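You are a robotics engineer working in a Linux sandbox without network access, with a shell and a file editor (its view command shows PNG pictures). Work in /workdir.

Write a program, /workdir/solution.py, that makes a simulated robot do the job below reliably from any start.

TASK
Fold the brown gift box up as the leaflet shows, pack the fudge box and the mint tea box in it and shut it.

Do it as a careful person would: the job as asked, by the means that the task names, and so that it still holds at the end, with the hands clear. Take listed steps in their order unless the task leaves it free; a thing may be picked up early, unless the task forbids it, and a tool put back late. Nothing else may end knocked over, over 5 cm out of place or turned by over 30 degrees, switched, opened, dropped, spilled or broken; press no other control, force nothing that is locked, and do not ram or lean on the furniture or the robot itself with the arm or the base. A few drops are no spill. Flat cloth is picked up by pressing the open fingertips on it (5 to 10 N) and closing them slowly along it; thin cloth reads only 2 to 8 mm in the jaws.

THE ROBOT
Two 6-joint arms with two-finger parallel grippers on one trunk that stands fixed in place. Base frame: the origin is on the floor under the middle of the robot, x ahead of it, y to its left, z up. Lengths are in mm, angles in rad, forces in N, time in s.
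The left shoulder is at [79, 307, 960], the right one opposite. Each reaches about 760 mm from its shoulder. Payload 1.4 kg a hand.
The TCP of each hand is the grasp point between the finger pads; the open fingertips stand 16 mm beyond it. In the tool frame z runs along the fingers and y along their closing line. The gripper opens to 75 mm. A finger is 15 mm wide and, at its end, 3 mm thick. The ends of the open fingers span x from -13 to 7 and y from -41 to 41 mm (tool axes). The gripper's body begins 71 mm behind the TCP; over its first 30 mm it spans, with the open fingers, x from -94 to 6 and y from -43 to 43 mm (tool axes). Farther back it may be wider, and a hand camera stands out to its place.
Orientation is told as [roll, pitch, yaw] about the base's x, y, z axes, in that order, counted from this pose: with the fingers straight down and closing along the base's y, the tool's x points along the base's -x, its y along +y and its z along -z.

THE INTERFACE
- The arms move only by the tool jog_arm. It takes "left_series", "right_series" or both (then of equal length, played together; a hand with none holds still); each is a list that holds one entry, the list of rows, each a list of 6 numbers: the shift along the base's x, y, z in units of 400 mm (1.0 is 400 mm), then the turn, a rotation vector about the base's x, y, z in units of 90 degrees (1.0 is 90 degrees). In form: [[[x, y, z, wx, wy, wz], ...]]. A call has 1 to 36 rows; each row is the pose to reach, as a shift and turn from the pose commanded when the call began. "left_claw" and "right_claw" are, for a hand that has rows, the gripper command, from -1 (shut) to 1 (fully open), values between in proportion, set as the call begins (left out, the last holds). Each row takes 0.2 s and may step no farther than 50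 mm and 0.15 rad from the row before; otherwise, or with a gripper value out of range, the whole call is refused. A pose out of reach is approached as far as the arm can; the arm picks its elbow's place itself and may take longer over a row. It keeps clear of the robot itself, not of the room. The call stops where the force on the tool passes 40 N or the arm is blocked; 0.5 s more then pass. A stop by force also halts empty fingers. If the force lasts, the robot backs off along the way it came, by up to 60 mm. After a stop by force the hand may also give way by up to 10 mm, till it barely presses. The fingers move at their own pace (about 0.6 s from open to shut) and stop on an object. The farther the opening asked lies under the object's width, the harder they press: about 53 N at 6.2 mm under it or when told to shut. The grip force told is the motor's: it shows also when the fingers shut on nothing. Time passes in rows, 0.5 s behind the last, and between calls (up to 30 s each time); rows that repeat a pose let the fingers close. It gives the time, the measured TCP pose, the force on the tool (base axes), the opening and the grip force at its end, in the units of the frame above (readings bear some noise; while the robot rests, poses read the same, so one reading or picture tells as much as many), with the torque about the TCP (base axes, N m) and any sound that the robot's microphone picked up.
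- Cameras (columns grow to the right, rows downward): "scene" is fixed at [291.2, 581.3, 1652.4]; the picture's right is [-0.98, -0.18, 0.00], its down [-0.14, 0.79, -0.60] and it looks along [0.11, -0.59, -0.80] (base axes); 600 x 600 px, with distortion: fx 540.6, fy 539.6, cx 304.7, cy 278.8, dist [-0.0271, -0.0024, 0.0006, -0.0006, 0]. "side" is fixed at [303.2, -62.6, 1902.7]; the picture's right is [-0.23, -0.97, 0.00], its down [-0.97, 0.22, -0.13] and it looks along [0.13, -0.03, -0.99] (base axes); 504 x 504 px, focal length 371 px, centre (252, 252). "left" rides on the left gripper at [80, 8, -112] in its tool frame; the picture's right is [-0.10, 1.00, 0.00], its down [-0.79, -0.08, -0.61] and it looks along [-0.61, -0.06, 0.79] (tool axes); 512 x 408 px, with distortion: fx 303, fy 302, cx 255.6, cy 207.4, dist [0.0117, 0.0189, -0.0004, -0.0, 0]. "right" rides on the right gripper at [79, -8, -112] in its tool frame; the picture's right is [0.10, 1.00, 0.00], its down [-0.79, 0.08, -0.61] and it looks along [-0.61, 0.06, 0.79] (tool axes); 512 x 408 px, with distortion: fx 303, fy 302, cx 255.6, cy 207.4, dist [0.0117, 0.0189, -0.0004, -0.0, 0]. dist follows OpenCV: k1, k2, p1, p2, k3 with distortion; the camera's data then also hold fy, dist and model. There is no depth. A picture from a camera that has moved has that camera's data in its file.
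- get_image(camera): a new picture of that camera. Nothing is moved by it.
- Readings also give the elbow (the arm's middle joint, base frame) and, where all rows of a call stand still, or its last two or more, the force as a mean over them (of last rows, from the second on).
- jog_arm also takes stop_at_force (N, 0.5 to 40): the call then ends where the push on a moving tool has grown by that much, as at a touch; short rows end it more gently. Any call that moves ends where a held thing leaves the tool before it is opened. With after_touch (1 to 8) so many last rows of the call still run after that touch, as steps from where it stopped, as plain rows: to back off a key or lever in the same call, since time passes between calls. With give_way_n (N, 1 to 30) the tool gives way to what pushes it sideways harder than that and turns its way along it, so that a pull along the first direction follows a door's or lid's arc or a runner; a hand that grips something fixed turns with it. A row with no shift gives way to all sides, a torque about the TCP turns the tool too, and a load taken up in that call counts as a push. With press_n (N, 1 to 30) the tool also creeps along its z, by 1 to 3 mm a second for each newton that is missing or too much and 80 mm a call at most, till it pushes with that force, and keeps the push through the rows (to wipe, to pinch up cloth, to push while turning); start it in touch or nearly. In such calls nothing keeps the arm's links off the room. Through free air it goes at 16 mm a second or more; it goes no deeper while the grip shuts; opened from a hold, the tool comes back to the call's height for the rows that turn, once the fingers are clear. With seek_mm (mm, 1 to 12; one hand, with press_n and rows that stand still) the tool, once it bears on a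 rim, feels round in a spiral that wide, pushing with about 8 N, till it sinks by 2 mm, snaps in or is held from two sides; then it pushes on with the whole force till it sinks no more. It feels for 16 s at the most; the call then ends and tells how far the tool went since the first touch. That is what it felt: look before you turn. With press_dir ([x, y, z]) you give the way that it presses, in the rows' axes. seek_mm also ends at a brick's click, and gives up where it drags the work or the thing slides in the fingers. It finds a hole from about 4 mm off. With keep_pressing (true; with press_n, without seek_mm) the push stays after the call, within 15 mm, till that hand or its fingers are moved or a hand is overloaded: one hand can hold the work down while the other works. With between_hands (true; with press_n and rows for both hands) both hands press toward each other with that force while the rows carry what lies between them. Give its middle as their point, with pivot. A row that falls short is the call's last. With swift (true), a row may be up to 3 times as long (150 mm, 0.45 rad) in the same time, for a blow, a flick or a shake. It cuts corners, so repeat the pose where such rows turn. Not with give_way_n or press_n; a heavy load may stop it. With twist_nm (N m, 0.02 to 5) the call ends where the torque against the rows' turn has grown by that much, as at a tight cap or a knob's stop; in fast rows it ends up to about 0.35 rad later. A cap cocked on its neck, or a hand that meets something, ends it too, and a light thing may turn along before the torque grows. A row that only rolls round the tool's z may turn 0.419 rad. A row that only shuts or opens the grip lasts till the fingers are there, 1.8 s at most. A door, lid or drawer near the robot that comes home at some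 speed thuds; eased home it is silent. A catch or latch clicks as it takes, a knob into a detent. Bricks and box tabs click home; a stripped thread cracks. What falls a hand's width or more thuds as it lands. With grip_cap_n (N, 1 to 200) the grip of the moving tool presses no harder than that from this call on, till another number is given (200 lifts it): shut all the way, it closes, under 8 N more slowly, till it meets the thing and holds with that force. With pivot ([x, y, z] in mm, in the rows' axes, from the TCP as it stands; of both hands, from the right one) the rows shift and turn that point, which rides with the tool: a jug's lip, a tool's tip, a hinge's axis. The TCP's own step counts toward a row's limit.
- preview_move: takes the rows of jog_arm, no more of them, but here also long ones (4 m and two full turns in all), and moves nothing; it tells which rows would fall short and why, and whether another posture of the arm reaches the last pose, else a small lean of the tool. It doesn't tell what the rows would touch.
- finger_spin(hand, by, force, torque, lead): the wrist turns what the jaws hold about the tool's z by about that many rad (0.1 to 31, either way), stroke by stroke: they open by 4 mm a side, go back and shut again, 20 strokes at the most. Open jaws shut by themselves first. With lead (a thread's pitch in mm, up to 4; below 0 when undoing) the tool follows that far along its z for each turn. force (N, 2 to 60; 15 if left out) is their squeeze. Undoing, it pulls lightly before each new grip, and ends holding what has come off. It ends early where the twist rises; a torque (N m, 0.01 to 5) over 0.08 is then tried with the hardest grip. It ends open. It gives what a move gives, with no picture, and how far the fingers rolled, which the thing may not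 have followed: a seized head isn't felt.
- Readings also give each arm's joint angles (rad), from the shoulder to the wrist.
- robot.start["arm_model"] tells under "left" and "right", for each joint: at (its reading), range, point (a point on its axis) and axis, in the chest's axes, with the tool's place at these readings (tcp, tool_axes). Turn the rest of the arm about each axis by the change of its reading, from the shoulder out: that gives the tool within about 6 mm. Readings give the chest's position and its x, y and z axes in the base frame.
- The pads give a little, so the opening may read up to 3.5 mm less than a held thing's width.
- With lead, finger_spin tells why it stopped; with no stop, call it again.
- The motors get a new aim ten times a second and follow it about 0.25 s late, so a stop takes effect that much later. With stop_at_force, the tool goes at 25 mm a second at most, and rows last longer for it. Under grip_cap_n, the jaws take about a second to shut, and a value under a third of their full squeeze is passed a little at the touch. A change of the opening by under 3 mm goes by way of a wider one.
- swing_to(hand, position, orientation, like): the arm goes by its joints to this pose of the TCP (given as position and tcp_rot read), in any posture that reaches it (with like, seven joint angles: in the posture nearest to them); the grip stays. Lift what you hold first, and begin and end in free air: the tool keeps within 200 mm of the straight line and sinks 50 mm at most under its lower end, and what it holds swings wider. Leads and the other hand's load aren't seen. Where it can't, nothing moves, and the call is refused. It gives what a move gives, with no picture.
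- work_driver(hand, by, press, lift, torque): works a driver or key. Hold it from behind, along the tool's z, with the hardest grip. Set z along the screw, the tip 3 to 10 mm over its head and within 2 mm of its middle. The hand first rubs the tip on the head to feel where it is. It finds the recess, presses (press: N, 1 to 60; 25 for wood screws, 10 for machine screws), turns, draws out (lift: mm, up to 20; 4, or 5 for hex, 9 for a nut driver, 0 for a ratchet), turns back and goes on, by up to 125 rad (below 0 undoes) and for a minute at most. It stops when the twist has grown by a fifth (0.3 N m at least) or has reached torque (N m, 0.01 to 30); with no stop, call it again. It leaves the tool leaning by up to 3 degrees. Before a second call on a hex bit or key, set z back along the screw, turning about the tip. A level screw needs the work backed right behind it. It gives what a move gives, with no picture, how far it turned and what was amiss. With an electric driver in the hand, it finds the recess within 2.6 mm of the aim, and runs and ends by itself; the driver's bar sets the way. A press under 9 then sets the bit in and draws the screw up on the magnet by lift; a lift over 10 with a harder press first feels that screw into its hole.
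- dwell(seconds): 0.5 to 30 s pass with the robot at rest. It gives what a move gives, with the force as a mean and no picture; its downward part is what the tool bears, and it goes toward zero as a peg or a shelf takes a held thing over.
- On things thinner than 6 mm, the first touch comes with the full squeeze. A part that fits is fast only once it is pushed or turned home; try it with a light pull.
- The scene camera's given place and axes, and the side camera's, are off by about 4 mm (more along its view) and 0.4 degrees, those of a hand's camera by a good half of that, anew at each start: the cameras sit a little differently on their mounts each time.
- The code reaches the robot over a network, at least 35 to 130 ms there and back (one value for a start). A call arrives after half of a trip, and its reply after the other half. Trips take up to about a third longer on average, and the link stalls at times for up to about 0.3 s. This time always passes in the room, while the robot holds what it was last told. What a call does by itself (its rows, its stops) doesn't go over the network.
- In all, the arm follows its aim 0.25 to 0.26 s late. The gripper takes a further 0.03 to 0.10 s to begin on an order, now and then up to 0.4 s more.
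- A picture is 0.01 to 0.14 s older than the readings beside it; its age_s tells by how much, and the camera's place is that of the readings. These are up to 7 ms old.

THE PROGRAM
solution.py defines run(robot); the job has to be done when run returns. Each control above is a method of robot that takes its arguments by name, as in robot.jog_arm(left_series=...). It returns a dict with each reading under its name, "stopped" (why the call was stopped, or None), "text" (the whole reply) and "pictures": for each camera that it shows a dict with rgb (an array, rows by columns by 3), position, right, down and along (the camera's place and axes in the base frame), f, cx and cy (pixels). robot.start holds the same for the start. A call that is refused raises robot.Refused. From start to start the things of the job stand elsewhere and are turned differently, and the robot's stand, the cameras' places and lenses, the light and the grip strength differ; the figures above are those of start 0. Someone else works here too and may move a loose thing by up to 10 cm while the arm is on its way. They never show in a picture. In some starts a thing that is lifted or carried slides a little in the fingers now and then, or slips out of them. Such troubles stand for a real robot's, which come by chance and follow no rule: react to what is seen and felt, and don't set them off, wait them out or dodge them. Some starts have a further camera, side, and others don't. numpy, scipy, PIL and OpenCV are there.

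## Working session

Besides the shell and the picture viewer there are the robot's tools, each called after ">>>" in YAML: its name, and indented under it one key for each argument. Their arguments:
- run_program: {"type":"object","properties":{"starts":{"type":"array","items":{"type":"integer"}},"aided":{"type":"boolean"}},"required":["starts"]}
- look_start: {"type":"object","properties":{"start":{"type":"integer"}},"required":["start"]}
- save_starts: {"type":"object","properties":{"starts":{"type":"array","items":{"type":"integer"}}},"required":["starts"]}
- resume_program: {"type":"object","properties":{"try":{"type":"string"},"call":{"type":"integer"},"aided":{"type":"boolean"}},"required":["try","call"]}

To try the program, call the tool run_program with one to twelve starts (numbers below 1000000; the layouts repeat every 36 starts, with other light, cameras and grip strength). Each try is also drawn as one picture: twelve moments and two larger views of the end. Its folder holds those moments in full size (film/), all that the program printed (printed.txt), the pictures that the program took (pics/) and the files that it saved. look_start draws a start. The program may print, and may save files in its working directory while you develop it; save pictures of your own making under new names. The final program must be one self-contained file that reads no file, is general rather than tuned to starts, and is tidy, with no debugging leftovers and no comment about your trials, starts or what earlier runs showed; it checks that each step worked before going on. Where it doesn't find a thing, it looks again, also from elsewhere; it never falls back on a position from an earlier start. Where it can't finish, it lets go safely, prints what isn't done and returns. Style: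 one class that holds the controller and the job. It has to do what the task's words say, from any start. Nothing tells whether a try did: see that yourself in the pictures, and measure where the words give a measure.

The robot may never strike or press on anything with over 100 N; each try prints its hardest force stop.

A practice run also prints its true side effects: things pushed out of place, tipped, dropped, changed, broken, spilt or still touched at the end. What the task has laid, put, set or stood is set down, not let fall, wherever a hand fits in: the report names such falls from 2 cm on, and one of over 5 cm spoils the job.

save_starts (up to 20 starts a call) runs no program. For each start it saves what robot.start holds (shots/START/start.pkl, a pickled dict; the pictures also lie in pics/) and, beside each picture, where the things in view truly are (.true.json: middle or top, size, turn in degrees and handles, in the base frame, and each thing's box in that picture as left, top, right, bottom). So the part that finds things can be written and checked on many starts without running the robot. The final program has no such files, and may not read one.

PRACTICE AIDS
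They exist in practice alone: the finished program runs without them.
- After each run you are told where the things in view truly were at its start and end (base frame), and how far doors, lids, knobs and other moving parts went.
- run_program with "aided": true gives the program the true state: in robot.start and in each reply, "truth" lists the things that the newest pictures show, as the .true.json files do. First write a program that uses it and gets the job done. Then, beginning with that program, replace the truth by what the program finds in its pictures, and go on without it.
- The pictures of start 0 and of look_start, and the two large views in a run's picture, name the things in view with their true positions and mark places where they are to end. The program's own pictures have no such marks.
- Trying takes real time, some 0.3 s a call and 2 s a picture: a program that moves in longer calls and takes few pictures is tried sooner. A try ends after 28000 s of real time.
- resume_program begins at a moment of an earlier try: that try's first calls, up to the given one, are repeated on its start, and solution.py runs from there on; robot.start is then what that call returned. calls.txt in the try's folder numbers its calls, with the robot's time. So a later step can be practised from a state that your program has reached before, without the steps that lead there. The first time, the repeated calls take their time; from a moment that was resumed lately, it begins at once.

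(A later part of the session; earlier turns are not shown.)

```bash
cd /workdir && wc -l src/*.py && cat src/a_head.py src/b_arm.py
```

```text
  161 src/a_head.py
  197 src/b_arm.py
  406 src/c_eye.py
   46 src/d_prep.py
  337 src/e_fold.py
  163 src/f_pack.py
  129 src/g_lid.py
  241 src/h_job.py
 1680 total
"""Folds a flat mailer box, packs two small boxes in it and shuts it.

The box's own frame has its origin on the table under the middle of the box's floor, u toward
the lid, v to the left and z up. Lengths are in mm, forces in N, hinge angles in degrees.
"""
import re
from contextlib import suppress
from copy import copy
from types import SimpleNamespace

import cv2
import numpy as np
from scipy.ndimage import map_coordinates
from scipy.spatial.transform import Rotation

HANDS = ('left', 'right')
SIDE = {'left': 1, 'right': -1}
OTHER = {'left': 'right', 'right': 'left'}
TABLE = 740.0
TRUNK = (810.0, 855.0)  # the heights between which the plate under the shoulders lies
FINGERTIP = 16.0
OPEN = 75.0
DOWN = np.array([0.0, 0.0, -1.0])

# The arms: joints in use, their stiffness (N mm / rad), the lag that their friction causes, and
# the play and the share of flex that lie between the motors and the links.
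JOINTS = [0, 1, 3, 4, 5, 6]
STIFFNESS = np.array([80e3, 80e3, 80e3, 10e3, 10e3, 10e3])
FRICTION = np.radians([0.4, 1.25, 0.9, 0.8, 0.6, 0.7])
PLAY = np.radians([0.13, 0.02, 0.02, 0.12, 0.12, 0.25])
FLEX = 0.07
# Spread of what the readings hide: joint offsets, sag, tool turn (degrees), tool and base shift.
HIDDEN = np.array([1, 1, 1, 2, 2, 2, 0.1, 1.5, 1.5, 2.5, 2.5, 0.5, 0.6, 0.6, 0.6, 2.5, 2.5, 2.5, 10, 10, 5])
# A finger's outline in the tool frame, from the fingertip: x, thickness, z.
FINGER = np.array([(7, 3, 0), (-8, 3, 0), (-42, 12, -40), (-66, 17, -57), (-94, 22, -66), (-94, 22, -87),
                   (7, 22, -87)], float)
ROCKED = 14.0  # how far the flat lid's weight tips the floor while only the front wall stands
LID_HINGE = np.array([66.3, 0.0, 66.5])
THROAT = np.array([7.0, 0.0, -78.0])  # the bar that spans the fingers' roots
APEX = (5.0, 2.1)  # the corner of a fingertip that its camera sees: x, and y beyond the pad

# Places of the left hand over the table (x, y, height, then out, ahead, yaw as in tool) for the first looks.
SURVEY = [(380, 280, 240, 0, 4, -90), (300, 300, 260, 25, 25, -30), (420, 160, 260, 10, 18, -70)]
PARK = (380, 345, 190, 12, 8, -80)
CALIBRATION = [(300, 200, 230, 20, 10, 0), (300, 130, 130, 0, 25, 0), (340, 150, 130, 35, 0, 0),
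               (330, 170, 150, 45, 20, 20), (390, 250, 120, 55, 10, 0), (370, 130, 150, 10, 10, 50),
               (430, 170, 140, 10, 10, -45), (380, 210, 110, 25, 0, -90), (400, 150, 170, 0, 0, -110),
               (320, 200, 190, 10, 0, -60)]

# Poses of the box (x, y, yaw): while its lid lies flat, while its sides are folded, and while it is shut.
FIRST_PLACES = np.array([(358, 35, 25), (355, 60, 30), (355, 95, 33)], float)
SIDES_PLACE = np.array([415.0, 0.0, 0.0])
LID_PLACE = np.array([400.0, 0.0, 0.0])
# Where the hands come low over the table beside the box: from and to x, from and to y.
LOW_WAYS = [(280, 490, 0, 375), (355, 435, -370, 0), (340, 480, -305, 0)]
# Where a fingertip may press on the blank to slide it.
SPOTS = [(0, 190), (0, -190), (95, 130), (95, -130), (-95, 130), (-95, -130), (190, 115), (190, -115), (200, 0), (-90, 0)]
# While the lid is carried down: its tilt, and the push toward its hinge.
CLOSING = [(12, 2.5), (22, 2.5), (32, 2.8), (44, 2.8), (54, 2.5), (62, 2.2), (71, 2.0)]

CELL = 5.0
MAP_X, MAP_Y = np.meshgrid(np.arange(0, 1050, CELL), np.arange(-700, 700, CELL), indexing='ij')


def vec(*values):
    return np.array(values, float)


def unit(v):
    return np.asarray(v, float) / np.linalg.norm(v)


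def expm(w):
    return Rotation.from_rotvec(w).as_matrix()


def logm(matrix):
    return Rotation.from_matrix(matrix).as_rotvec()


def turn(axis, degrees):
    return expm(np.eye(3)['xyz'.index(axis)] * np.radians(degrees))


def cos(degrees):
    return np.cos(np.radians(degrees))


def sin(degrees):
    return np.sin(np.radians(degrees))


def tool(out=0, ahead=0, yaw=0):
    """A left hand's axes: fingers down, turned by yaw, then leaning back and out to its side."""
    return turn('x', -out) @ turn('y', -ahead) @ turn('z', yaw) @ np.diag([-1.0, 1.0, -1.0])


def blank_panels():
    """The blank's panels, parents first: name -> parent, point on the hinge, its axis, outline."""
    def both(half):
        return half + [(u, -v) for u, v in reversed(half)]

    panels = {
        'floor': (None, (64, 0), (0, 1), both([(-64, 103.3), (64, 103.3)])),
        'front wall': ('floor', (-64, 0), (0, 1),
                       both([(-64, 100), (-128.7, 100), (-128.7, 11), (-121, 8), (-117.7, 1)])),
        'back wall': ('floor', (64, 0), (0, -1), both([(64, 100), (129, 100)])),
        'lid': ('back wall', (129, 0), (0, -1), both([(129, 92), (253.3, 92)])),
        'tuck flap': ('lid', (253.3, 0), (0, -1), both([(253.3, 88), (293, 88), (303, 85.3), (310.3, 78), (313, 68)])),
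    }
    ear = [(126, 100), (124, 135), (111, 160), (70, 160), (67, 157), (67, 100)]
    for hand, s in SIDE.items():
        for name, parent, hinge, outline in (
                ('front ear', 'front wall', 99.9, [(-u, v) for u, v in ear]),
                ('back ear', 'back wall', 99.9, ear),
                ('outer wall', 'floor', 103.3, [(-65, 103.3), (-65, 168.3), (65, 168.3), (65, 103.3)]),
                ('wall top', hand + ' outer wall', 168.3, [(-62, 168.3), (-62, 175), (62, 175), (62, 168.3)]),
                ('inner wall', hand + ' wall top', 175,
                 [(-62, 175), (-58, 238), (-46, 238), (-44, 241), (-24, 241), (-22, 238), (22, 238), (24, 241),
                  (44, 241), (46, 238), (58, 238), (62, 175)]),
                ('lid wing', 'lid', 92.1,
                 [(130, 92), (133, 103), (141, 118), (155, 131), (184, 148), (227, 148), (247, 92)])):
            panels[f'{hand} {name}'] = (parent, (0, s * hinge), (s, 0), [(u, s * v) for u, v in outline])
    return panels


PANELS = blank_panels()
LEAFLET = (420, 193, 275)
ITEMS = {'fudge box': (110, 52, 20), 'mint tea box': (100, 55, 20)}
CORNERS = np.array([(x, y, z) for x in (-0.5, 0.5) for y in (-0.5, 0.5) for z in (0, 1)])


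class GiftBoxPacker:
    """Drives the two arms, reads the cameras and does the job step by step."""

    def __init__(self, robot):
        self.robot = robot
        self.reading = robot.start
        self.fixed = {name: np.zeros(6) for name in robot.start['pictures'] if name not in HANDS}
        self.tones = {}
        self.arms = {}
        for hand in HANDS:
            model, chest = robot.start['arm_model'][hand], np.array(robot.start['chest position'])
            axis = np.array(model['axis'])[JOINTS]
            axes = Rotation.from_matrix(np.array(model['tool_axes']).T).as_matrix()
            self.arms[hand] = SimpleNamespace(
                zero=np.array(model['at'])[JOINTS], limits=np.array(model['range'])[JOINTS],
                point=np.array(model['point'])[JOINTS] + chest, axis=axis / np.linalg.norm(axis, axis=1)[:, None],
                tip=np.array(model['tcp']) + chest + FINGERTIP * axes[:, 2], axes=axes,
                errors=np.zeros(len(HIDDEN)), doubt=np.diag(HIDDEN ** 2.0), camera_shift=np.zeros(3),
                lag=np.zeros(6), rise=0.0, bears=np.zeros(3))
            self.forget_command(hand)
        self.unsure = False
        self.clicks = 0
        self.box = np.zeros(3)
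        self.angles = dict.fromkeys(PANELS, 0.0)
        self.table = None
        self.leaflet = None
        self.items = {}
        self.load = None

    # ------------------------------------------------------------------ the arms

    def motors(self, hand):
        return np.array(self.reading[hand + '_joint angles'])[JOINTS]

    def joints(self, hand):
        return self.motors(hand) - self.arms[hand].lag

    def gap(self, hand):
        return self.reading[hand + '_finger_gap']

    def forget_command(self, hand):
        """At the start and after a stop the robot is commanded to where it stands."""
        arm = self.arms[hand]
        axes = Rotation.from_euler('xyz', self.reading[hand + '_tcp_rot']).as_matrix() @ tool()
        arm.sent = np.array(self.reading[hand + '_position']), axes
        arm.aim, arm.heading, arm.side, arm.push = self.joints(hand), np.zeros(6), np.zeros(6), np.zeros(3)

    def chain(self, hand, q):
        """The fingertip, the tool's axes and the joints' axes and points, as the readings have them."""
        arm = self.arms[hand]
        rotation, shift, axis, point = np.eye(3), np.zeros(3), [], []
        for own_axis, own_point, step in zip(arm.axis, arm.point, expm(arm.axis * (q - arm.zero)[:, None])):
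            axis.append(rotation @ own_axis)
            point.append(rotation @ own_point + shift)
            shift = shift + rotation @ (own_point - step @ own_point)
            rotation = rotation @ step
        return rotation @ arm.tip + shift, rotation @ arm.axes, np.array(axis), np.array(point)

    def error_model(self, hand, q):
        """Also the Jacobian, and how each hidden error shifts and turns the fingertip."""
        tip, axes, axis, point = self.chain(hand, q)
        jacobian = np.r_[np.cross(axis, tip - point).T, axis.T]
        load = np.cross(axis, tip + axes @ vec(-44, 0, -126) - point)[:, 2] / 300
        none, degree = np.zeros((3, 3)), np.radians(1)
        effect = np.c_[degree * jacobian, degree * jacobian * load, np.r_[none, degree * axes], np.r_[axes, none],
                       np.r_[np.eye(3), none]]
        return tip, axes, jacobian, effect

    def true_pose(self, hand, q=None):
        tip, axes, jacobian, effect = self.error_model(hand, self.joints(hand) if q is None else q)
        error = effect @ self.arms[hand].errors
        return tip + error[:3], expm(error[3:]) @ axes, jacobian

    def solve(self, hand, tip, axes, q):
        """Joint angles near q that bring the true fingertip to this pose, or None."""
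        scale = vec(300, 300, 300, 1, 1, 1)
        for _ in range(60):
            now, now_axes, jacobian = self.true_pose(hand, q)
            miss = np.r_[tip - now, logm(axes @ now_axes.T)] / scale
            if np.abs(miss).max() < 4e-4:
                limits = self.arms[hand].limits
                return q if min((q - limits[:, 0]).min(), (limits[:, 1] - q).min()) > 0.025 else None
            jacobian = jacobian / scale[:, None]
            step = jacobian.T @ np.linalg.solve(jacobian @ jacobian.T + 1e-4 * np.eye(6), miss)
            q = q + step * min(1, 0.4 / np.abs(step).max())
        return None

    def posture(self, hand, tip, axes):
        """Joint angles for a pose, with the elbow up, whatever the arm's present ones are."""
        arm = self.arms[hand]
        wrist = tip + axes @ vec(-44, 0, -182) - arm.point[0]
        bearing = np.arctan2(wrist[1], wrist[0]) * np.sign(arm.axis[0, 2])
        for roll in (0, -1.3, 1.3):
            q = self.solve(hand, tip, axes, vec(bearing, 0.6, 1.6, 0.6, 1.57, roll))
            if q is not None:
                return q
        return None

    def move(self, ways, step=30.0, gaps=None, rest=0, **options):
        """Takes each hand along its way: poses of (fingertip, axes, push that it exerts there).

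        A hand that holds the box down meanwhile leans against the other hand's sideways push.
        """
        ways = {hand: way if isinstance(way, list) else [way] for hand, way in ways.items()}
        last = {hand: self.true_pose(hand, self.arms[hand].aim)[:2] + (self.arms[hand].push,) for hand in ways}
        paths = {hand: [] for hand in ways}
        for i in range(max(map(len, ways.values()))):
            goal = {hand: way[min(i, len(way) - 1)] for hand, way in ways.items()}
            change = {hand: (goal[hand][0] - tip, logm(goal[hand][1] @ axes.T), goal[hand][2] - push)
                      for hand, (tip, axes, push) in last.items()}
            count = max(int(np.linalg.norm(part) / size + 0.95) for parts in change.values()
                        for part, size in zip(parts, (step, min(0.12, step / 100), 4))) or 1
            for hand, (tip, axes, push) in last.items():
                shift, spin, more = change[hand]
                for share in np.arange(1, count + 1) / count:
                    q = self.solve(hand, tip + share * shift, expm(share * spin) @ axes,
                                   paths[hand][-1][0] if paths[hand] else self.arms[hand].aim)
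                    if q is None:
                        raise RuntimeError(f'the {hand} arm cannot reach {(tip + share * shift).round()}')
                    paths[hand].append((q, push + share * more))
            last = goal
        for hand in list(paths):
            holder = self.arms[OTHER[hand]]
            if OTHER[hand] not in paths and holder.push[2] < -10:
                paths[OTHER[hand]] = [(holder.aim, np.r_[-0.7 * push[:2], holder.push[2]]) for _, push in paths[hand]]
        self.play({hand: path + path[-1:] * rest for hand, path in paths.items()}, gaps, **options)

    def swing(self, goals, gaps=None):
        """Takes each hand to its pose through free air, by its joints."""
        ends = {hand: self.posture(hand, *goal[:2]) for hand, goal in goals.items()}
        for hand, q in ends.items():
            if q is None:
                raise RuntimeError(f'the {hand} arm cannot reach {goals[hand][0].round()}')
        count = int(max(np.abs(q - self.arms[hand].aim).max() for hand, q in ends.items()) / 0.1) + 2
        shares = (1 - np.cos(np.linspace(0, np.pi, count + 1)[1:])) / 2
        self.play({hand: [(self.arms[hand].aim + share * (q - self.arms[hand].aim), np.zeros(3)) for share in shares]
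                   for hand, q in ends.items()}, gaps)

    def grip(self, gaps, rows=3, **options):
        self.play({hand: [(self.arms[hand].aim, self.arms[hand].push)] * rows for hand in gaps}, gaps, **options)

    def wait(self, seconds):
        self.reading = self.robot.dwell(seconds=seconds)

    def renew_command(self):
        """After a stop the commanded poses are unsure: commands both hands, in free air, to where they are."""
        for hand in HANDS if self.unsure else ():
            self.forget_command(hand)
            self.reading = self.robot.swing_to(
                hand=hand, position=list(self.reading[hand + '_position']),
                orientation=list(self.reading[hand + '_tcp_rot']), like=list(self.reading[hand + '_joint angles']))
        self.unsure = False

    def play(self, paths, gaps=None, slips=False, tries=4, **options):
        """Plays joint paths, aiming beyond them by what the joints' friction and the push take away.

        A jolt, or card that slips between the fingers, ends a call; the rest of the paths is then played anew.
        """
        count = len(next(iter(paths.values())))
        poses = {hand: [self.arms[hand].sent] * (count + 1) for hand in HANDS}
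        for hand, path in paths.items():
            arm, anchor = self.arms[hand], self.joints(hand)
            for i, (q, push) in enumerate(path):
                moves = np.abs(q - anchor) > np.radians(0.12)
                arm.heading = np.where(moves, np.sign(q - anchor), arm.heading / 2)
                anchor, arm.side = np.where(moves, q, anchor), np.where(moves, arm.heading, arm.side)
                _, axes, jacobian = self.true_pose(hand, q)
                give = np.r_[push, np.cross(axes @ arm.bears, push)] @ jacobian / STIFFNESS
                arm.lag = arm.side * PLAY + FLEX * give
                tip, axes = self.chain(hand, q + arm.lag + arm.heading * FRICTION + give)[:2]
                poses[hand][i + 1] = tip - FINGERTIP * axes[:, 2], axes
                arm.aim, arm.push = q, push
        rows, sources = {hand: [] for hand in HANDS}, []
        for i in range(count):
            change = {hand: (way[i + 1][0] - way[i][0], logm(way[i + 1][1] @ way[i][1].T))
                      for hand, way in poses.items()}
            parts = 1 + int(max(max(np.linalg.norm(shift) / 48, np.linalg.norm(spin) / 0.145)
                                for shift, spin in change.values()))
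            sources += [i] * parts
            for hand, (shift, spin) in change.items():
                rows[hand] += [(poses[hand][i][0] + share * shift, expm(share * spin) @ poses[hand][i][1])
                               for share in np.arange(1, parts + 1) / parts]
        for hand, gap in (gaps or {}).items():
            options[hand + '_claw'] = float(np.clip(2 * gap / OPEN - 1, -1, 1))
        for first in range(0, len(sources), 36):
            series = {}
            for hand, arm in self.arms.items():
                batch = rows[hand][first:first + 36]
                series[hand + '_series'] = [[np.r_[(place - arm.sent[0]) / 400,
                                                   logm(axes @ arm.sent[1].T) / (np.pi / 2)].tolist()
                                             for place, axes in batch]]
                arm.sent = batch[-1]
            self.reading = self.robot.jog_arm(**series, **options)
            self.clicks += self.reading['text'].count('click')
            reason = self.reading['stopped'] or ('out of reach' if 'out of reach' in self.reading['text'] else None)
            if not reason:
                continue
            whole = {hand: paths.get(hand, [(arm.aim, arm.push)] * count) for hand, arm in self.arms.items()}
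            for hand in HANDS:
                self.forget_command(hand)
            self.unsure = True
            if slips and 'left the tool' in reason:
                return
            row = re.search(r'row (\d+).*(left the tool|force on the tool|blocked)', reason)
            done = sources[min(first + int(row[1]), len(sources) - 1)] if row else 0
            astray = {i: max(np.linalg.norm(self.true_pose(hand)[0] - self.true_pose(hand, path[i][0])[0])
                             for hand, path in whole.items()) for i in range(done, max(done - 4, -1), -1)}
            done = next((i for i in astray if astray[i] < 30), None)
            if not row or done is None or tries == 1 or (self.load and row[2] == 'left the tool'):
                raise RuntimeError(f'the arms stopped: {reason}')
            ease = 0.75 if row[2] == 'blocked' else 1.0
            return self.play({hand: [(q, ease * push) for q, push in path[done:]] for hand, path in whole.items()},
                             slips=slips, tries=tries - 1, **options)

    def at(self, hand, tip, axes, push=(0, 0, 0), box=None):
        """A pose that is told in the box's frame for the left hand; the right hand's is its mirror image."""
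        x, y, yaw = self.box if box is None else box
        mirror = np.diag([1.0, SIDE[hand], 1.0])
        frame = turn('z', yaw) @ mirror
        return vec(x, y, TABLE + self.arms[hand].rise) + frame @ tip, frame @ axes @ mirror, frame @ push

    def place_of(self, hand):
        """Where the fingertip is in the box's frame, told as for the left hand."""
        origin, _, _ = self.at(hand, (0, 0, 0), np.eye(3))
        return turn('z', -self.box[2]) @ (self.true_pose(hand)[0] - origin) * vec(1, SIDE[hand], 1)
```

```bash
cd /workdir && cat src/f_pack.py src/h_job.py
```

```text
    # ------------------------------------------------------------------ the small boxes

    def room(self, hand, pose):
        """How much room a hand has in this pose: to the trunk, the wall and the leaflet, and in its joints."""
        q = self.posture(hand, *pose[:2])
        if q is None:
            return -np.inf
        tip, axes, axis, point = self.chain(hand, q)
        balls = np.r_[tip + np.array([(80, 0, -128), (-15, 0, -100), (-70, 0, -90)]) @ axes.T,
                      [point[4] - 40 * axis[4], point[4] + 40 * axis[4]]]
        trunk = np.hypot(np.maximum(balls[:, 0] - 152, 0), balls[:, 2] - np.clip(balls[:, 2], *TRUNK)) - 15
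        ahead, left, up = ((balls - (*self.leaflet[:2], TABLE)) @ turn('z', self.leaflet[2])).T
        leaflet = np.hypot(np.maximum(0.47 * up - 0.88 * ahead, 0), np.maximum(left, 0))
        limits = self.arms[hand].limits
        return min((np.min([trunk, leaflet, balls[:, 1] - self.table[2]], axis=0) - (20, 48, 48, 36, 36)).min(),
                   2 * np.degrees(np.minimum(q - limits[:, 0], limits[:, 1] - q).min()) - 12, np.degrees(q[2]) - 40)

    def grasp_pose(self, hand, place, lean, back=0.0, height=9.0):
        axes = tool(0, lean, 0)
        return self.at(hand, vec(0, 0, height) - back * axes[:, 2], axes, box=place)

    def choose_grasp(self, hand, place, leans):
        """The way round and the lean with most room for gripping a small box across its width, or None."""
        grasps = [(vec(*place[:2], yaw), lean) for lean in leans for yaw in (place[2] + 90) % 180 + vec(-270, -90, 90)
                  if abs(yaw) < 115]
        rooms = [min(40, *(self.room(hand, self.grasp_pose(hand, *grasp, *off)) for off in ((0, 9), (70, 9), (70, 45))))
                 for grasp in grasps]
        return grasps[int(np.argmax(rooms))] if max(rooms, default=0) > 0 else None

    def find_item(self, name, views):
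        """Looks for a small box in these pictures, and then with all cameras from one place after another."""
        for spot in [None] + SURVEY + [(450, 330, 230, 0, 25, 0), (330, 330, 230, 0, 0, 45)]:
            if spot:
                self.hover(spot)
                views = [self.look(camera) for camera in (*HANDS, *self.fixed)]
            place = self.spot_item(name, views)
            if place is not None:
                self.items[name] = place
                if spot:
                    self.hover(PARK, self.box[1])
                return
        raise RuntimeError(f'the {name} is not to be seen')

    def in_box(self, points):
        """Points of the base frame in the gift box's frame."""
        return (points - np.r_[self.box[:2], TABLE]) @ turn('z', self.box[2])

    def is_inside(self, name):
        return self.angles['left inner wall'] > 90 and (np.abs(self.in_box(np.r_[self.items[name][:2], 0])[:2]) < (64, 100)).all()

    def pick(self, hand, name, place, lean):
        """Looks at a small box from close by, grips it and lifts it a little."""
        floor, gap, lifted = (3, ITEMS[name][1] + 14, 92) if self.is_inside(name) else (0, OPEN, 35)
        self.swing({hand: self.grasp_pose(hand, place, lean, 70, 45 + lifted - 35)}, {hand: gap})
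        for _ in range(3):
            self.move({hand: self.grasp_pose(hand, place, lean, 70)}, rest=1)
            before = place
            place, fit = self.fit_item(name, self.look(hand), lambda x: self.item_corners(name, x, floor), place, (16, 16, 8))
            self.trace(f'item {place} {fit:.2f}')
            if fit < 0.7:
                raise RuntimeError(f'the {name} is no longer where it was')
            self.items[name] = place
            if np.linalg.norm(place - before) < 15:
                break
        self.move({hand: [self.grasp_pose(hand, place, lean, back, 9 + floor) for back in (40, 0)]}, step=12, rest=1)
        self.grip({hand: 0}, rows=5, grip_cap_n=30)
        self.trace('gripped')
        self.load = hand, name, place, lean
        self.move({hand: self.grasp_pose(hand, place, lean, 0, lifted)}, step=12)
        self.check_grip(hand, name)

    def grips(self, hand, name):
        return abs(self.gap(hand) - ITEMS[name][1] + 1) < 5

    def check_grip(self, hand, name):
        if not self.grips(hand, name):
            raise RuntimeError(f'the {name} is not in the hand')

    def put_back(self, hand, name, place, lean):
        """Lays a small box that is still in the hand down where it was picked up."""
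        if self.grips(hand, name):
            height = 95 if self.place_of(hand)[1] < 200 else 40
            self.lift(hand, max(height - self.place_of(hand)[2], 0))
            self.move({hand: [self.grasp_pose(hand, place, lean, 0, z) for z in (height, 9)]}, step=12, rest=2)

    def in_hand(self, hand, name, axes):
        """How far the middle of a held box's bottom lies from the fingertips, as its near end shows."""
        def corners(x):
            return view.tip + (CORNERS * ITEMS[name] + (x[0], 0, x[1] - 9)) @ axes @ view.tool.T

        self.check_grip(hand, name)
        view = self.look(hand)
        view.clear[int(self.project(view, view.tip)[0][1]) - 30:] = False
        x, fit = self.fit_item(name, view, corners, np.zeros(2), (6, 4))
        self.trace(f'in hand {x} {fit:.2f}')
        return vec(x[0], 0, x[1]) * (fit > 0.7) - (0, 0, 9)

    def set_down(self, hand, name, lean, frame, spots, floor=0.0):
        """Carries the held box by way of these spots in a frame, lowers it till it bears and lets go."""
        axes = tool(0, lean, 0)
        middle = self.in_hand(hand, name, axes)

        def pose(spot, press=0.0):
            return self.at(hand, spot - middle, axes, press * DOWN, frame)

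        goal = vec(*spots[-1][:2], floor)
        self.move({hand: [pose(vec(*spot)) for spot in spots] + [pose(goal + (0, 0, 12))]}, step=12)
        self.check_grip(hand, name)
        self.move({hand: [pose(goal), pose(goal, 3)]}, step=4, rest=1)
        self.trace('down')
        self.load = None
        self.grip({hand: ITEMS[name][1] + 9}, grip_cap_n=200)
        self.move({hand: [pose(goal), pose(goal + (-8, 0, 30)), pose(goal + (-25, 0, 100))]}, step=15)

    def store(self, hand, name, spot):
        """Lays a small box at a spot beside the work, lengthwise ahead."""
        leans = [lean for lean in (30, 15, 0, 45, -15) if self.room(hand, self.grasp_pose(hand, spot, lean)) > 0]
        grasp = self.choose_grasp(hand, self.items[name], leans)
        if grasp is None:
            self.draw_near(hand, name, spot)
            return
        self.pick(hand, name, *grasp)
        self.move({hand: self.grasp_pose(hand, spot, grasp[1], 0, 40)}, step=15)
        self.set_down(hand, name, grasp[1], spot, [(0, 0, 25)])
        self.items[name] = spot

    def draw_near(self, hand, name, spot):
        """Slides a small box that is out of the grip's reach toward a spot, under a fingertip."""
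        start = self.items[name]
        way = unit(spot[:2] - start[:2])

        def pose(slid, height, press=0.0, trial=None):
            push = press * vec(0.4 * way[0], 0.4 * SIDE[hand] * way[1], -1) if slid else press * DOWN
            return self.touch(hand, vec(0, 0, height), axes if trial is None else trial, DOWN, push,
                              box=(*start[:2] + slid * way, 0))

        axes = max((tool(10, 0, -90), tool(10, 25, -60), tool(15, 45, -30)),
                   key=lambda trial: self.room(hand, pose(0, 20, 0, trial)))
        self.move({hand: [pose(0, 90), pose(0, 32)]}, gaps={hand: 0})
        self.move({hand: [pose(0, 20), pose(0, 20, 6), pose(110, 20, 6), pose(110, 20), pose(110, 60)]}, step=10)
        self.items[name] = vec(*start[:2] + 100 * way, start[2])

    def look_inside(self, hand, name):
        """Where a small box lies in the gift box, in its frame, or None."""
        self.move({hand: self.at(hand, (-10, 25, 135), tool(5, 10, -90))}, gaps={hand: OPEN}, rest=1)
        view = self.look(hand)
        rim = np.array([(u, v, 67) for u in (-61, 61) for v in (-93, 93)])
        view.clear &= self.cover(view, rim @ turn('z', self.box[2]).T + (*self.box[:2], TABLE))
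        place = self.spot_item(name, [view])
        if place is None:
            return None
        self.items[name], fit = self.fit_item(name, view, lambda x: self.item_corners(name, x, 3), place, (8, 8, 6))
        self.trace(f'inside {self.items[name]} {fit:.2f}')
        return self.in_box(self.item_corners(name, self.items[name]))

    def pack(self, hand, name, place, lean):
        """Puts a small box into the gift box on this hand's side, against the back wall."""
        u = 65 - ITEMS[name][0] / 2
        self.pick(hand, name, place, lean)
        way = [(-20, 260, 50)] * (not self.is_inside(name)) + [(-20, 190, 95)]
        self.move({hand: [self.at(hand, spot, tool(0, lean, 0)) for spot in way]}, step=20)
        self.set_down(hand, name, lean, self.box, [(u - 20, 190, 86), (u - 15, 40, 88), (u, 40, 80), (u, 40, 50)], 3)

    # ------------------------------------------------------------------ the steps of the job

    def survey(self, *hinges):
        """Parks both hands and finds the box again, wherever it has got to. Gives the pictures."""
        self.park()
        self.renew_command()
        box, angles = self.box, dict(self.angles)
        for place, wide in ((None, False), (None, True), (SURVEY[0], True), (SURVEY[1], True)):
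            if place:
                self.hover(place)
            self.box, self.angles, views = box, dict(angles), self.look_at_table()
            if self.measure(*hinges, views=views, wide=wide) > 0.25:
                return views
        self.box, self.angles = box, angles
        raise RuntimeError('the gift box is not to be seen')

    def confirm(self, undone, least=-0.45):
        """Checks that these hinges are folded, and no longer at the angles named."""
        views = self.survey()
        failed = {name: angle for name, angle in undone.items() if self.shows(views, name, angle) < least}
        if failed:
            self.angles.update(failed)
            raise RuntimeError(f'not folded: {", ".join(failed)}')

    def measure_lid(self):
        """Measures the angles of the lid and of its tuck flap from above both sides."""
        self.hover((self.box[0] + 30, 170, 300, 30, 22, -90), self.box[1])
        self.measure('lid', 'tuck flap')
        self.hover(PARK, self.box[1])

    def place_box(self, hand, place):
        """Finds the box, and slides it by its front wall if it stands far from this place."""
        self.survey()
        if (np.abs(self.box - place) > (14, 20, 6)).any():
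            self.hold_front_wall(hand, place)
            self.let_go(hand)
            self.survey()

    def plan_slide(self):
        """The poses by which the blank gets past the leaflet to where both hands reach its front and back walls."""
        def clash(box):
            return (self.footprint(self.panels(box), 0) & leaflet).sum()

        def cost(way):
            return sum(np.linalg.norm(b - a) + sum(map(clash, np.linspace(a, b, 7)[1:]))
                       for a, b in zip([self.box] + way, way))

        leaflet = self.footprint(self.leaflet_faces()[:1], 15)
        goal = min(FIRST_PLACES, key=clash)
        ways = [[goal]]
        if abs(goal[2] - self.box[2]) > 50:
            ways += [[vec(x, y, self.box[2]), vec(x, y, goal[2]), goal] for x in (290, 320) for y in range(20, 201, 45)]
        way = min(ways, key=cost)
        return [pose for a, b in zip([self.box] + way, way) for pose in np.linspace(a, b, int(abs(b[2] - a[2]) / 45) + 2)[1:]]

    def free_spot(self, hand, name, area):
        """The place nearest to a small box that is outside this area, on the table and easy to reach."""
        def cost(spot):
            outline = self.footprint([self.item_corners(name, spot)[[0, 2, 6, 4]]], 12)
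            room = min(15, *(self.room(hand, self.grasp_pose(hand, spot, 30, back)) for back in (0, 70)))
            return 5 * (outline & area).sum() - 20 * room + np.linalg.norm(spot[:2] - self.items[name][:2]) / 5

        area = area | ~self.footprint([self.rectangle(*self.table)], 0)
        return min((vec(x, SIDE[hand] * y, 0) for x in (380, 420, 460, 500) for y in range(305, 506, 20)), key=cost)

    def make_room(self, way, views):
        """Lays the small boxes aside if the blank or the hands will pass where they lie."""
        poses = [pose for a, b in zip([self.box] + way, way) for pose in np.linspace(a, b, 5)]
        area = self.footprint([self.rectangle(*low) for low in LOW_WAYS]
                              + [panel for pose in poses for panel in self.panels(pose)], 12)
        for hand, name in zip(HANDS, ITEMS):
            for _ in range(3):
                self.find_item(name, views)
                if not (self.footprint([self.item_corners(name, self.items[name])[[0, 2, 6, 4]]], 0) & area).any():
                    break
                spot = self.free_spot(hand, name, area)
                if np.linalg.norm(spot[:2] - self.items[name][:2]) < 15:
                    break
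                self.store(hand, name, spot)
                views = self.survey()

    def lay_blank(self):
        for _ in range(4):
            views = self.survey()
            way = self.plan_slide()
            self.make_room(way, views)
            if (np.abs(self.box - way[-1]) < (12, 20, 5)).all():
                return
            self.drag(way[0])
            for pose in way[1:]:
                self.survey()
                self.drag(pose)
        raise RuntimeError('the blank did not get to its place')

    def stand_front_wall(self):
        self.angles['floor'] = 0
        self.lay_blank()
        if self.angles['front wall'] < 15:
            self.move({'left': self.at('left', (-95, -65, 80), tool(18, 0, -90))})
            self.pinch_up('left', (-64, -65), (-128.7, -65), tool(18, 0, -90))
            self.angles['front wall'] = 20
        if self.angles['back wall'] < 10:
            self.pinch_up('left', (64, 121), (125, 121), tool(0, 0, -90))
            self.angles['back wall'] = 15
        self.fold_front_wall()
        self.confirm({'front wall': 10})

    def stand_back_wall(self):
        self.angles['floor'] = ROCKED
        self.survey()
        self.fold_back_wall()
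        self.confirm({'back wall': 30})

    def start_side(self, hand):
        """Bends an inner wall up a little, so that a finger gets under it later."""
        self.place_box(OTHER[hand], LID_PLACE)
        self.move({hand: self.at(hand, (0, 205, 90), tool(0, 25, 0))})
        self.pinch_up(hand, (0, 175), (0, 238), tool(0, 25, 0), 48)
        self.angles[hand + ' inner wall'] = 20

    def fold_ears(self, hand):
        self.survey()
        self.hold_front_wall(OTHER[hand], SIDES_PLACE)
        for wall in ('back', 'front'):
            if self.angles[f'{hand} {wall} ear'] < 45:
                self.fold_ear(hand, wall)
        self.angles['back wall'] = 70
        self.let_go(OTHER[hand])
        self.confirm({f'{hand} {wall} ear': 0 for wall in ('back', 'front')})

    def stand_side(self, hand):
        self.survey()
        self.hold_front_wall(OTHER[hand], SIDES_PLACE)
        self.raise_side(hand)
        self.let_go(OTHER[hand])
        self.confirm({hand + ' outer wall': 10})

    def lock_side(self, hand):
        """Rolls a side wall over its ears and clicks it home. For the first side the back wall is held upright."""
        other = OTHER[hand]
        if self.angles[other + ' inner wall'] < 90:
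            self.place_box(other, SIDES_PLACE)
            self.hold_back_ear(other)
        else:
            self.survey()
            self.hold_front_wall(other, SIDES_PLACE + (5, 0, 0))
        self.roll_side(hand)
        self.let_go(other, 35)
        self.park(other)
        self.press_home(hand)

    def pack_item(self, hand, name):
        for _ in range(4):
            self.find_item(name, self.survey())
            grasp = self.choose_grasp(hand, self.items[name], (30,))
            if grasp:
                break
            self.store(hand, name, self.free_spot(hand, name, self.footprint(self.panels(), 120)))
        else:
            raise RuntimeError(f'the {name} cannot be gripped')
        self.pack(hand, name, *grasp)
        corners = self.look_inside(hand, name)
        if corners is None or corners[:, 0].min() < -58:
            raise RuntimeError(f'the {name} does not lie in its place')

    def turn_wing(self, hand):
        self.place_box(OTHER[hand], LID_PLACE)
        self.hold_lid(OTHER[hand], 11)
        self.fold_wing(hand)
        self.park(hand)
        self.let_go(OTHER[hand])
        self.confirm({hand + ' lid wing': 0})

    def shut_lid(self):
        if self.angles['lid'] < 12:
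            self.place_box('left', LID_PLACE)
        else:
            self.survey()
        if self.angles['tuck flap']:
            self.measure_lid()
        self.bend_flap('right')
        self.take_lid('left')
        self.lower_lid('left')
        self.press_shut('right')
        self.park()
        self.wait(5)
        self.confirm({'lid': 52}, 0.4)

    # ------------------------------------------------------------------ the job

    def steps(self):
        return [
            ('find the gift box', self.calibrate),
            ('lay the blank in reach', self.lay_blank),
            ('fold up the front wall', self.stand_front_wall),
            ('fold up the back wall', self.stand_back_wall),
            *((f'lift the {hand} side', self.start_side, hand) for hand in HANDS),
            *((f'fold in the {hand} ears', self.fold_ears, hand) for hand in HANDS),
            ('fold up the right side', self.stand_side, 'right'),
            ('lock the right side', self.lock_side, 'right'),
            ('fold up the left side', self.stand_side, 'left'),
            ('lock the left side', self.lock_side, 'left'),
            *((f'pack the {name}', self.pack_item, hand, name) for hand, name in zip(HANDS, ITEMS)),
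            *((f'fold in the {hand} lid wing', self.turn_wing, hand) for hand in HANDS),
            ('tuck the flap in and shut the lid', self.shut_lid),
        ]

    def withdraw(self):
        """Lets go with both hands and parks them, whatever they were doing."""
        load, self.load = self.load, None
        if load:
            with suppress(RuntimeError):
                self.put_back(*load)
        for hand in sorted(HANDS, key=lambda hand: -self.arms[hand].push[2]):
            self.arms[hand].bears = np.zeros(3)
            if self.place_of(hand)[1] < 290 or self.place_of(hand)[2] < 150:
                with suppress(RuntimeError):
                    self.let_go(hand, min(self.gap(hand) + 35, OPEN))
                with suppress(RuntimeError):
                    self.park(hand)
        with suppress(RuntimeError):
            self.hover(PARK, self.box[1])
        self.renew_command()

    def attempt(self, what, step, *arguments):
        """Tries a step up to three times. Gives whether it worked."""
        for _ in range(3):
            try:
                step(*arguments)
                return True
            except (RuntimeError, self.robot.Refused) as trouble:
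                print(f'Trouble in the step "{what}": {trouble}.')
                self.withdraw()
        return False

    def run(self):
        steps = self.steps()
        while steps and self.attempt(*steps[0]):
            steps.pop(0)
        print('Not done: ' + ', '.join(step[0] for step in steps) + '.' if steps else 'The gift box is packed and shut.')
```

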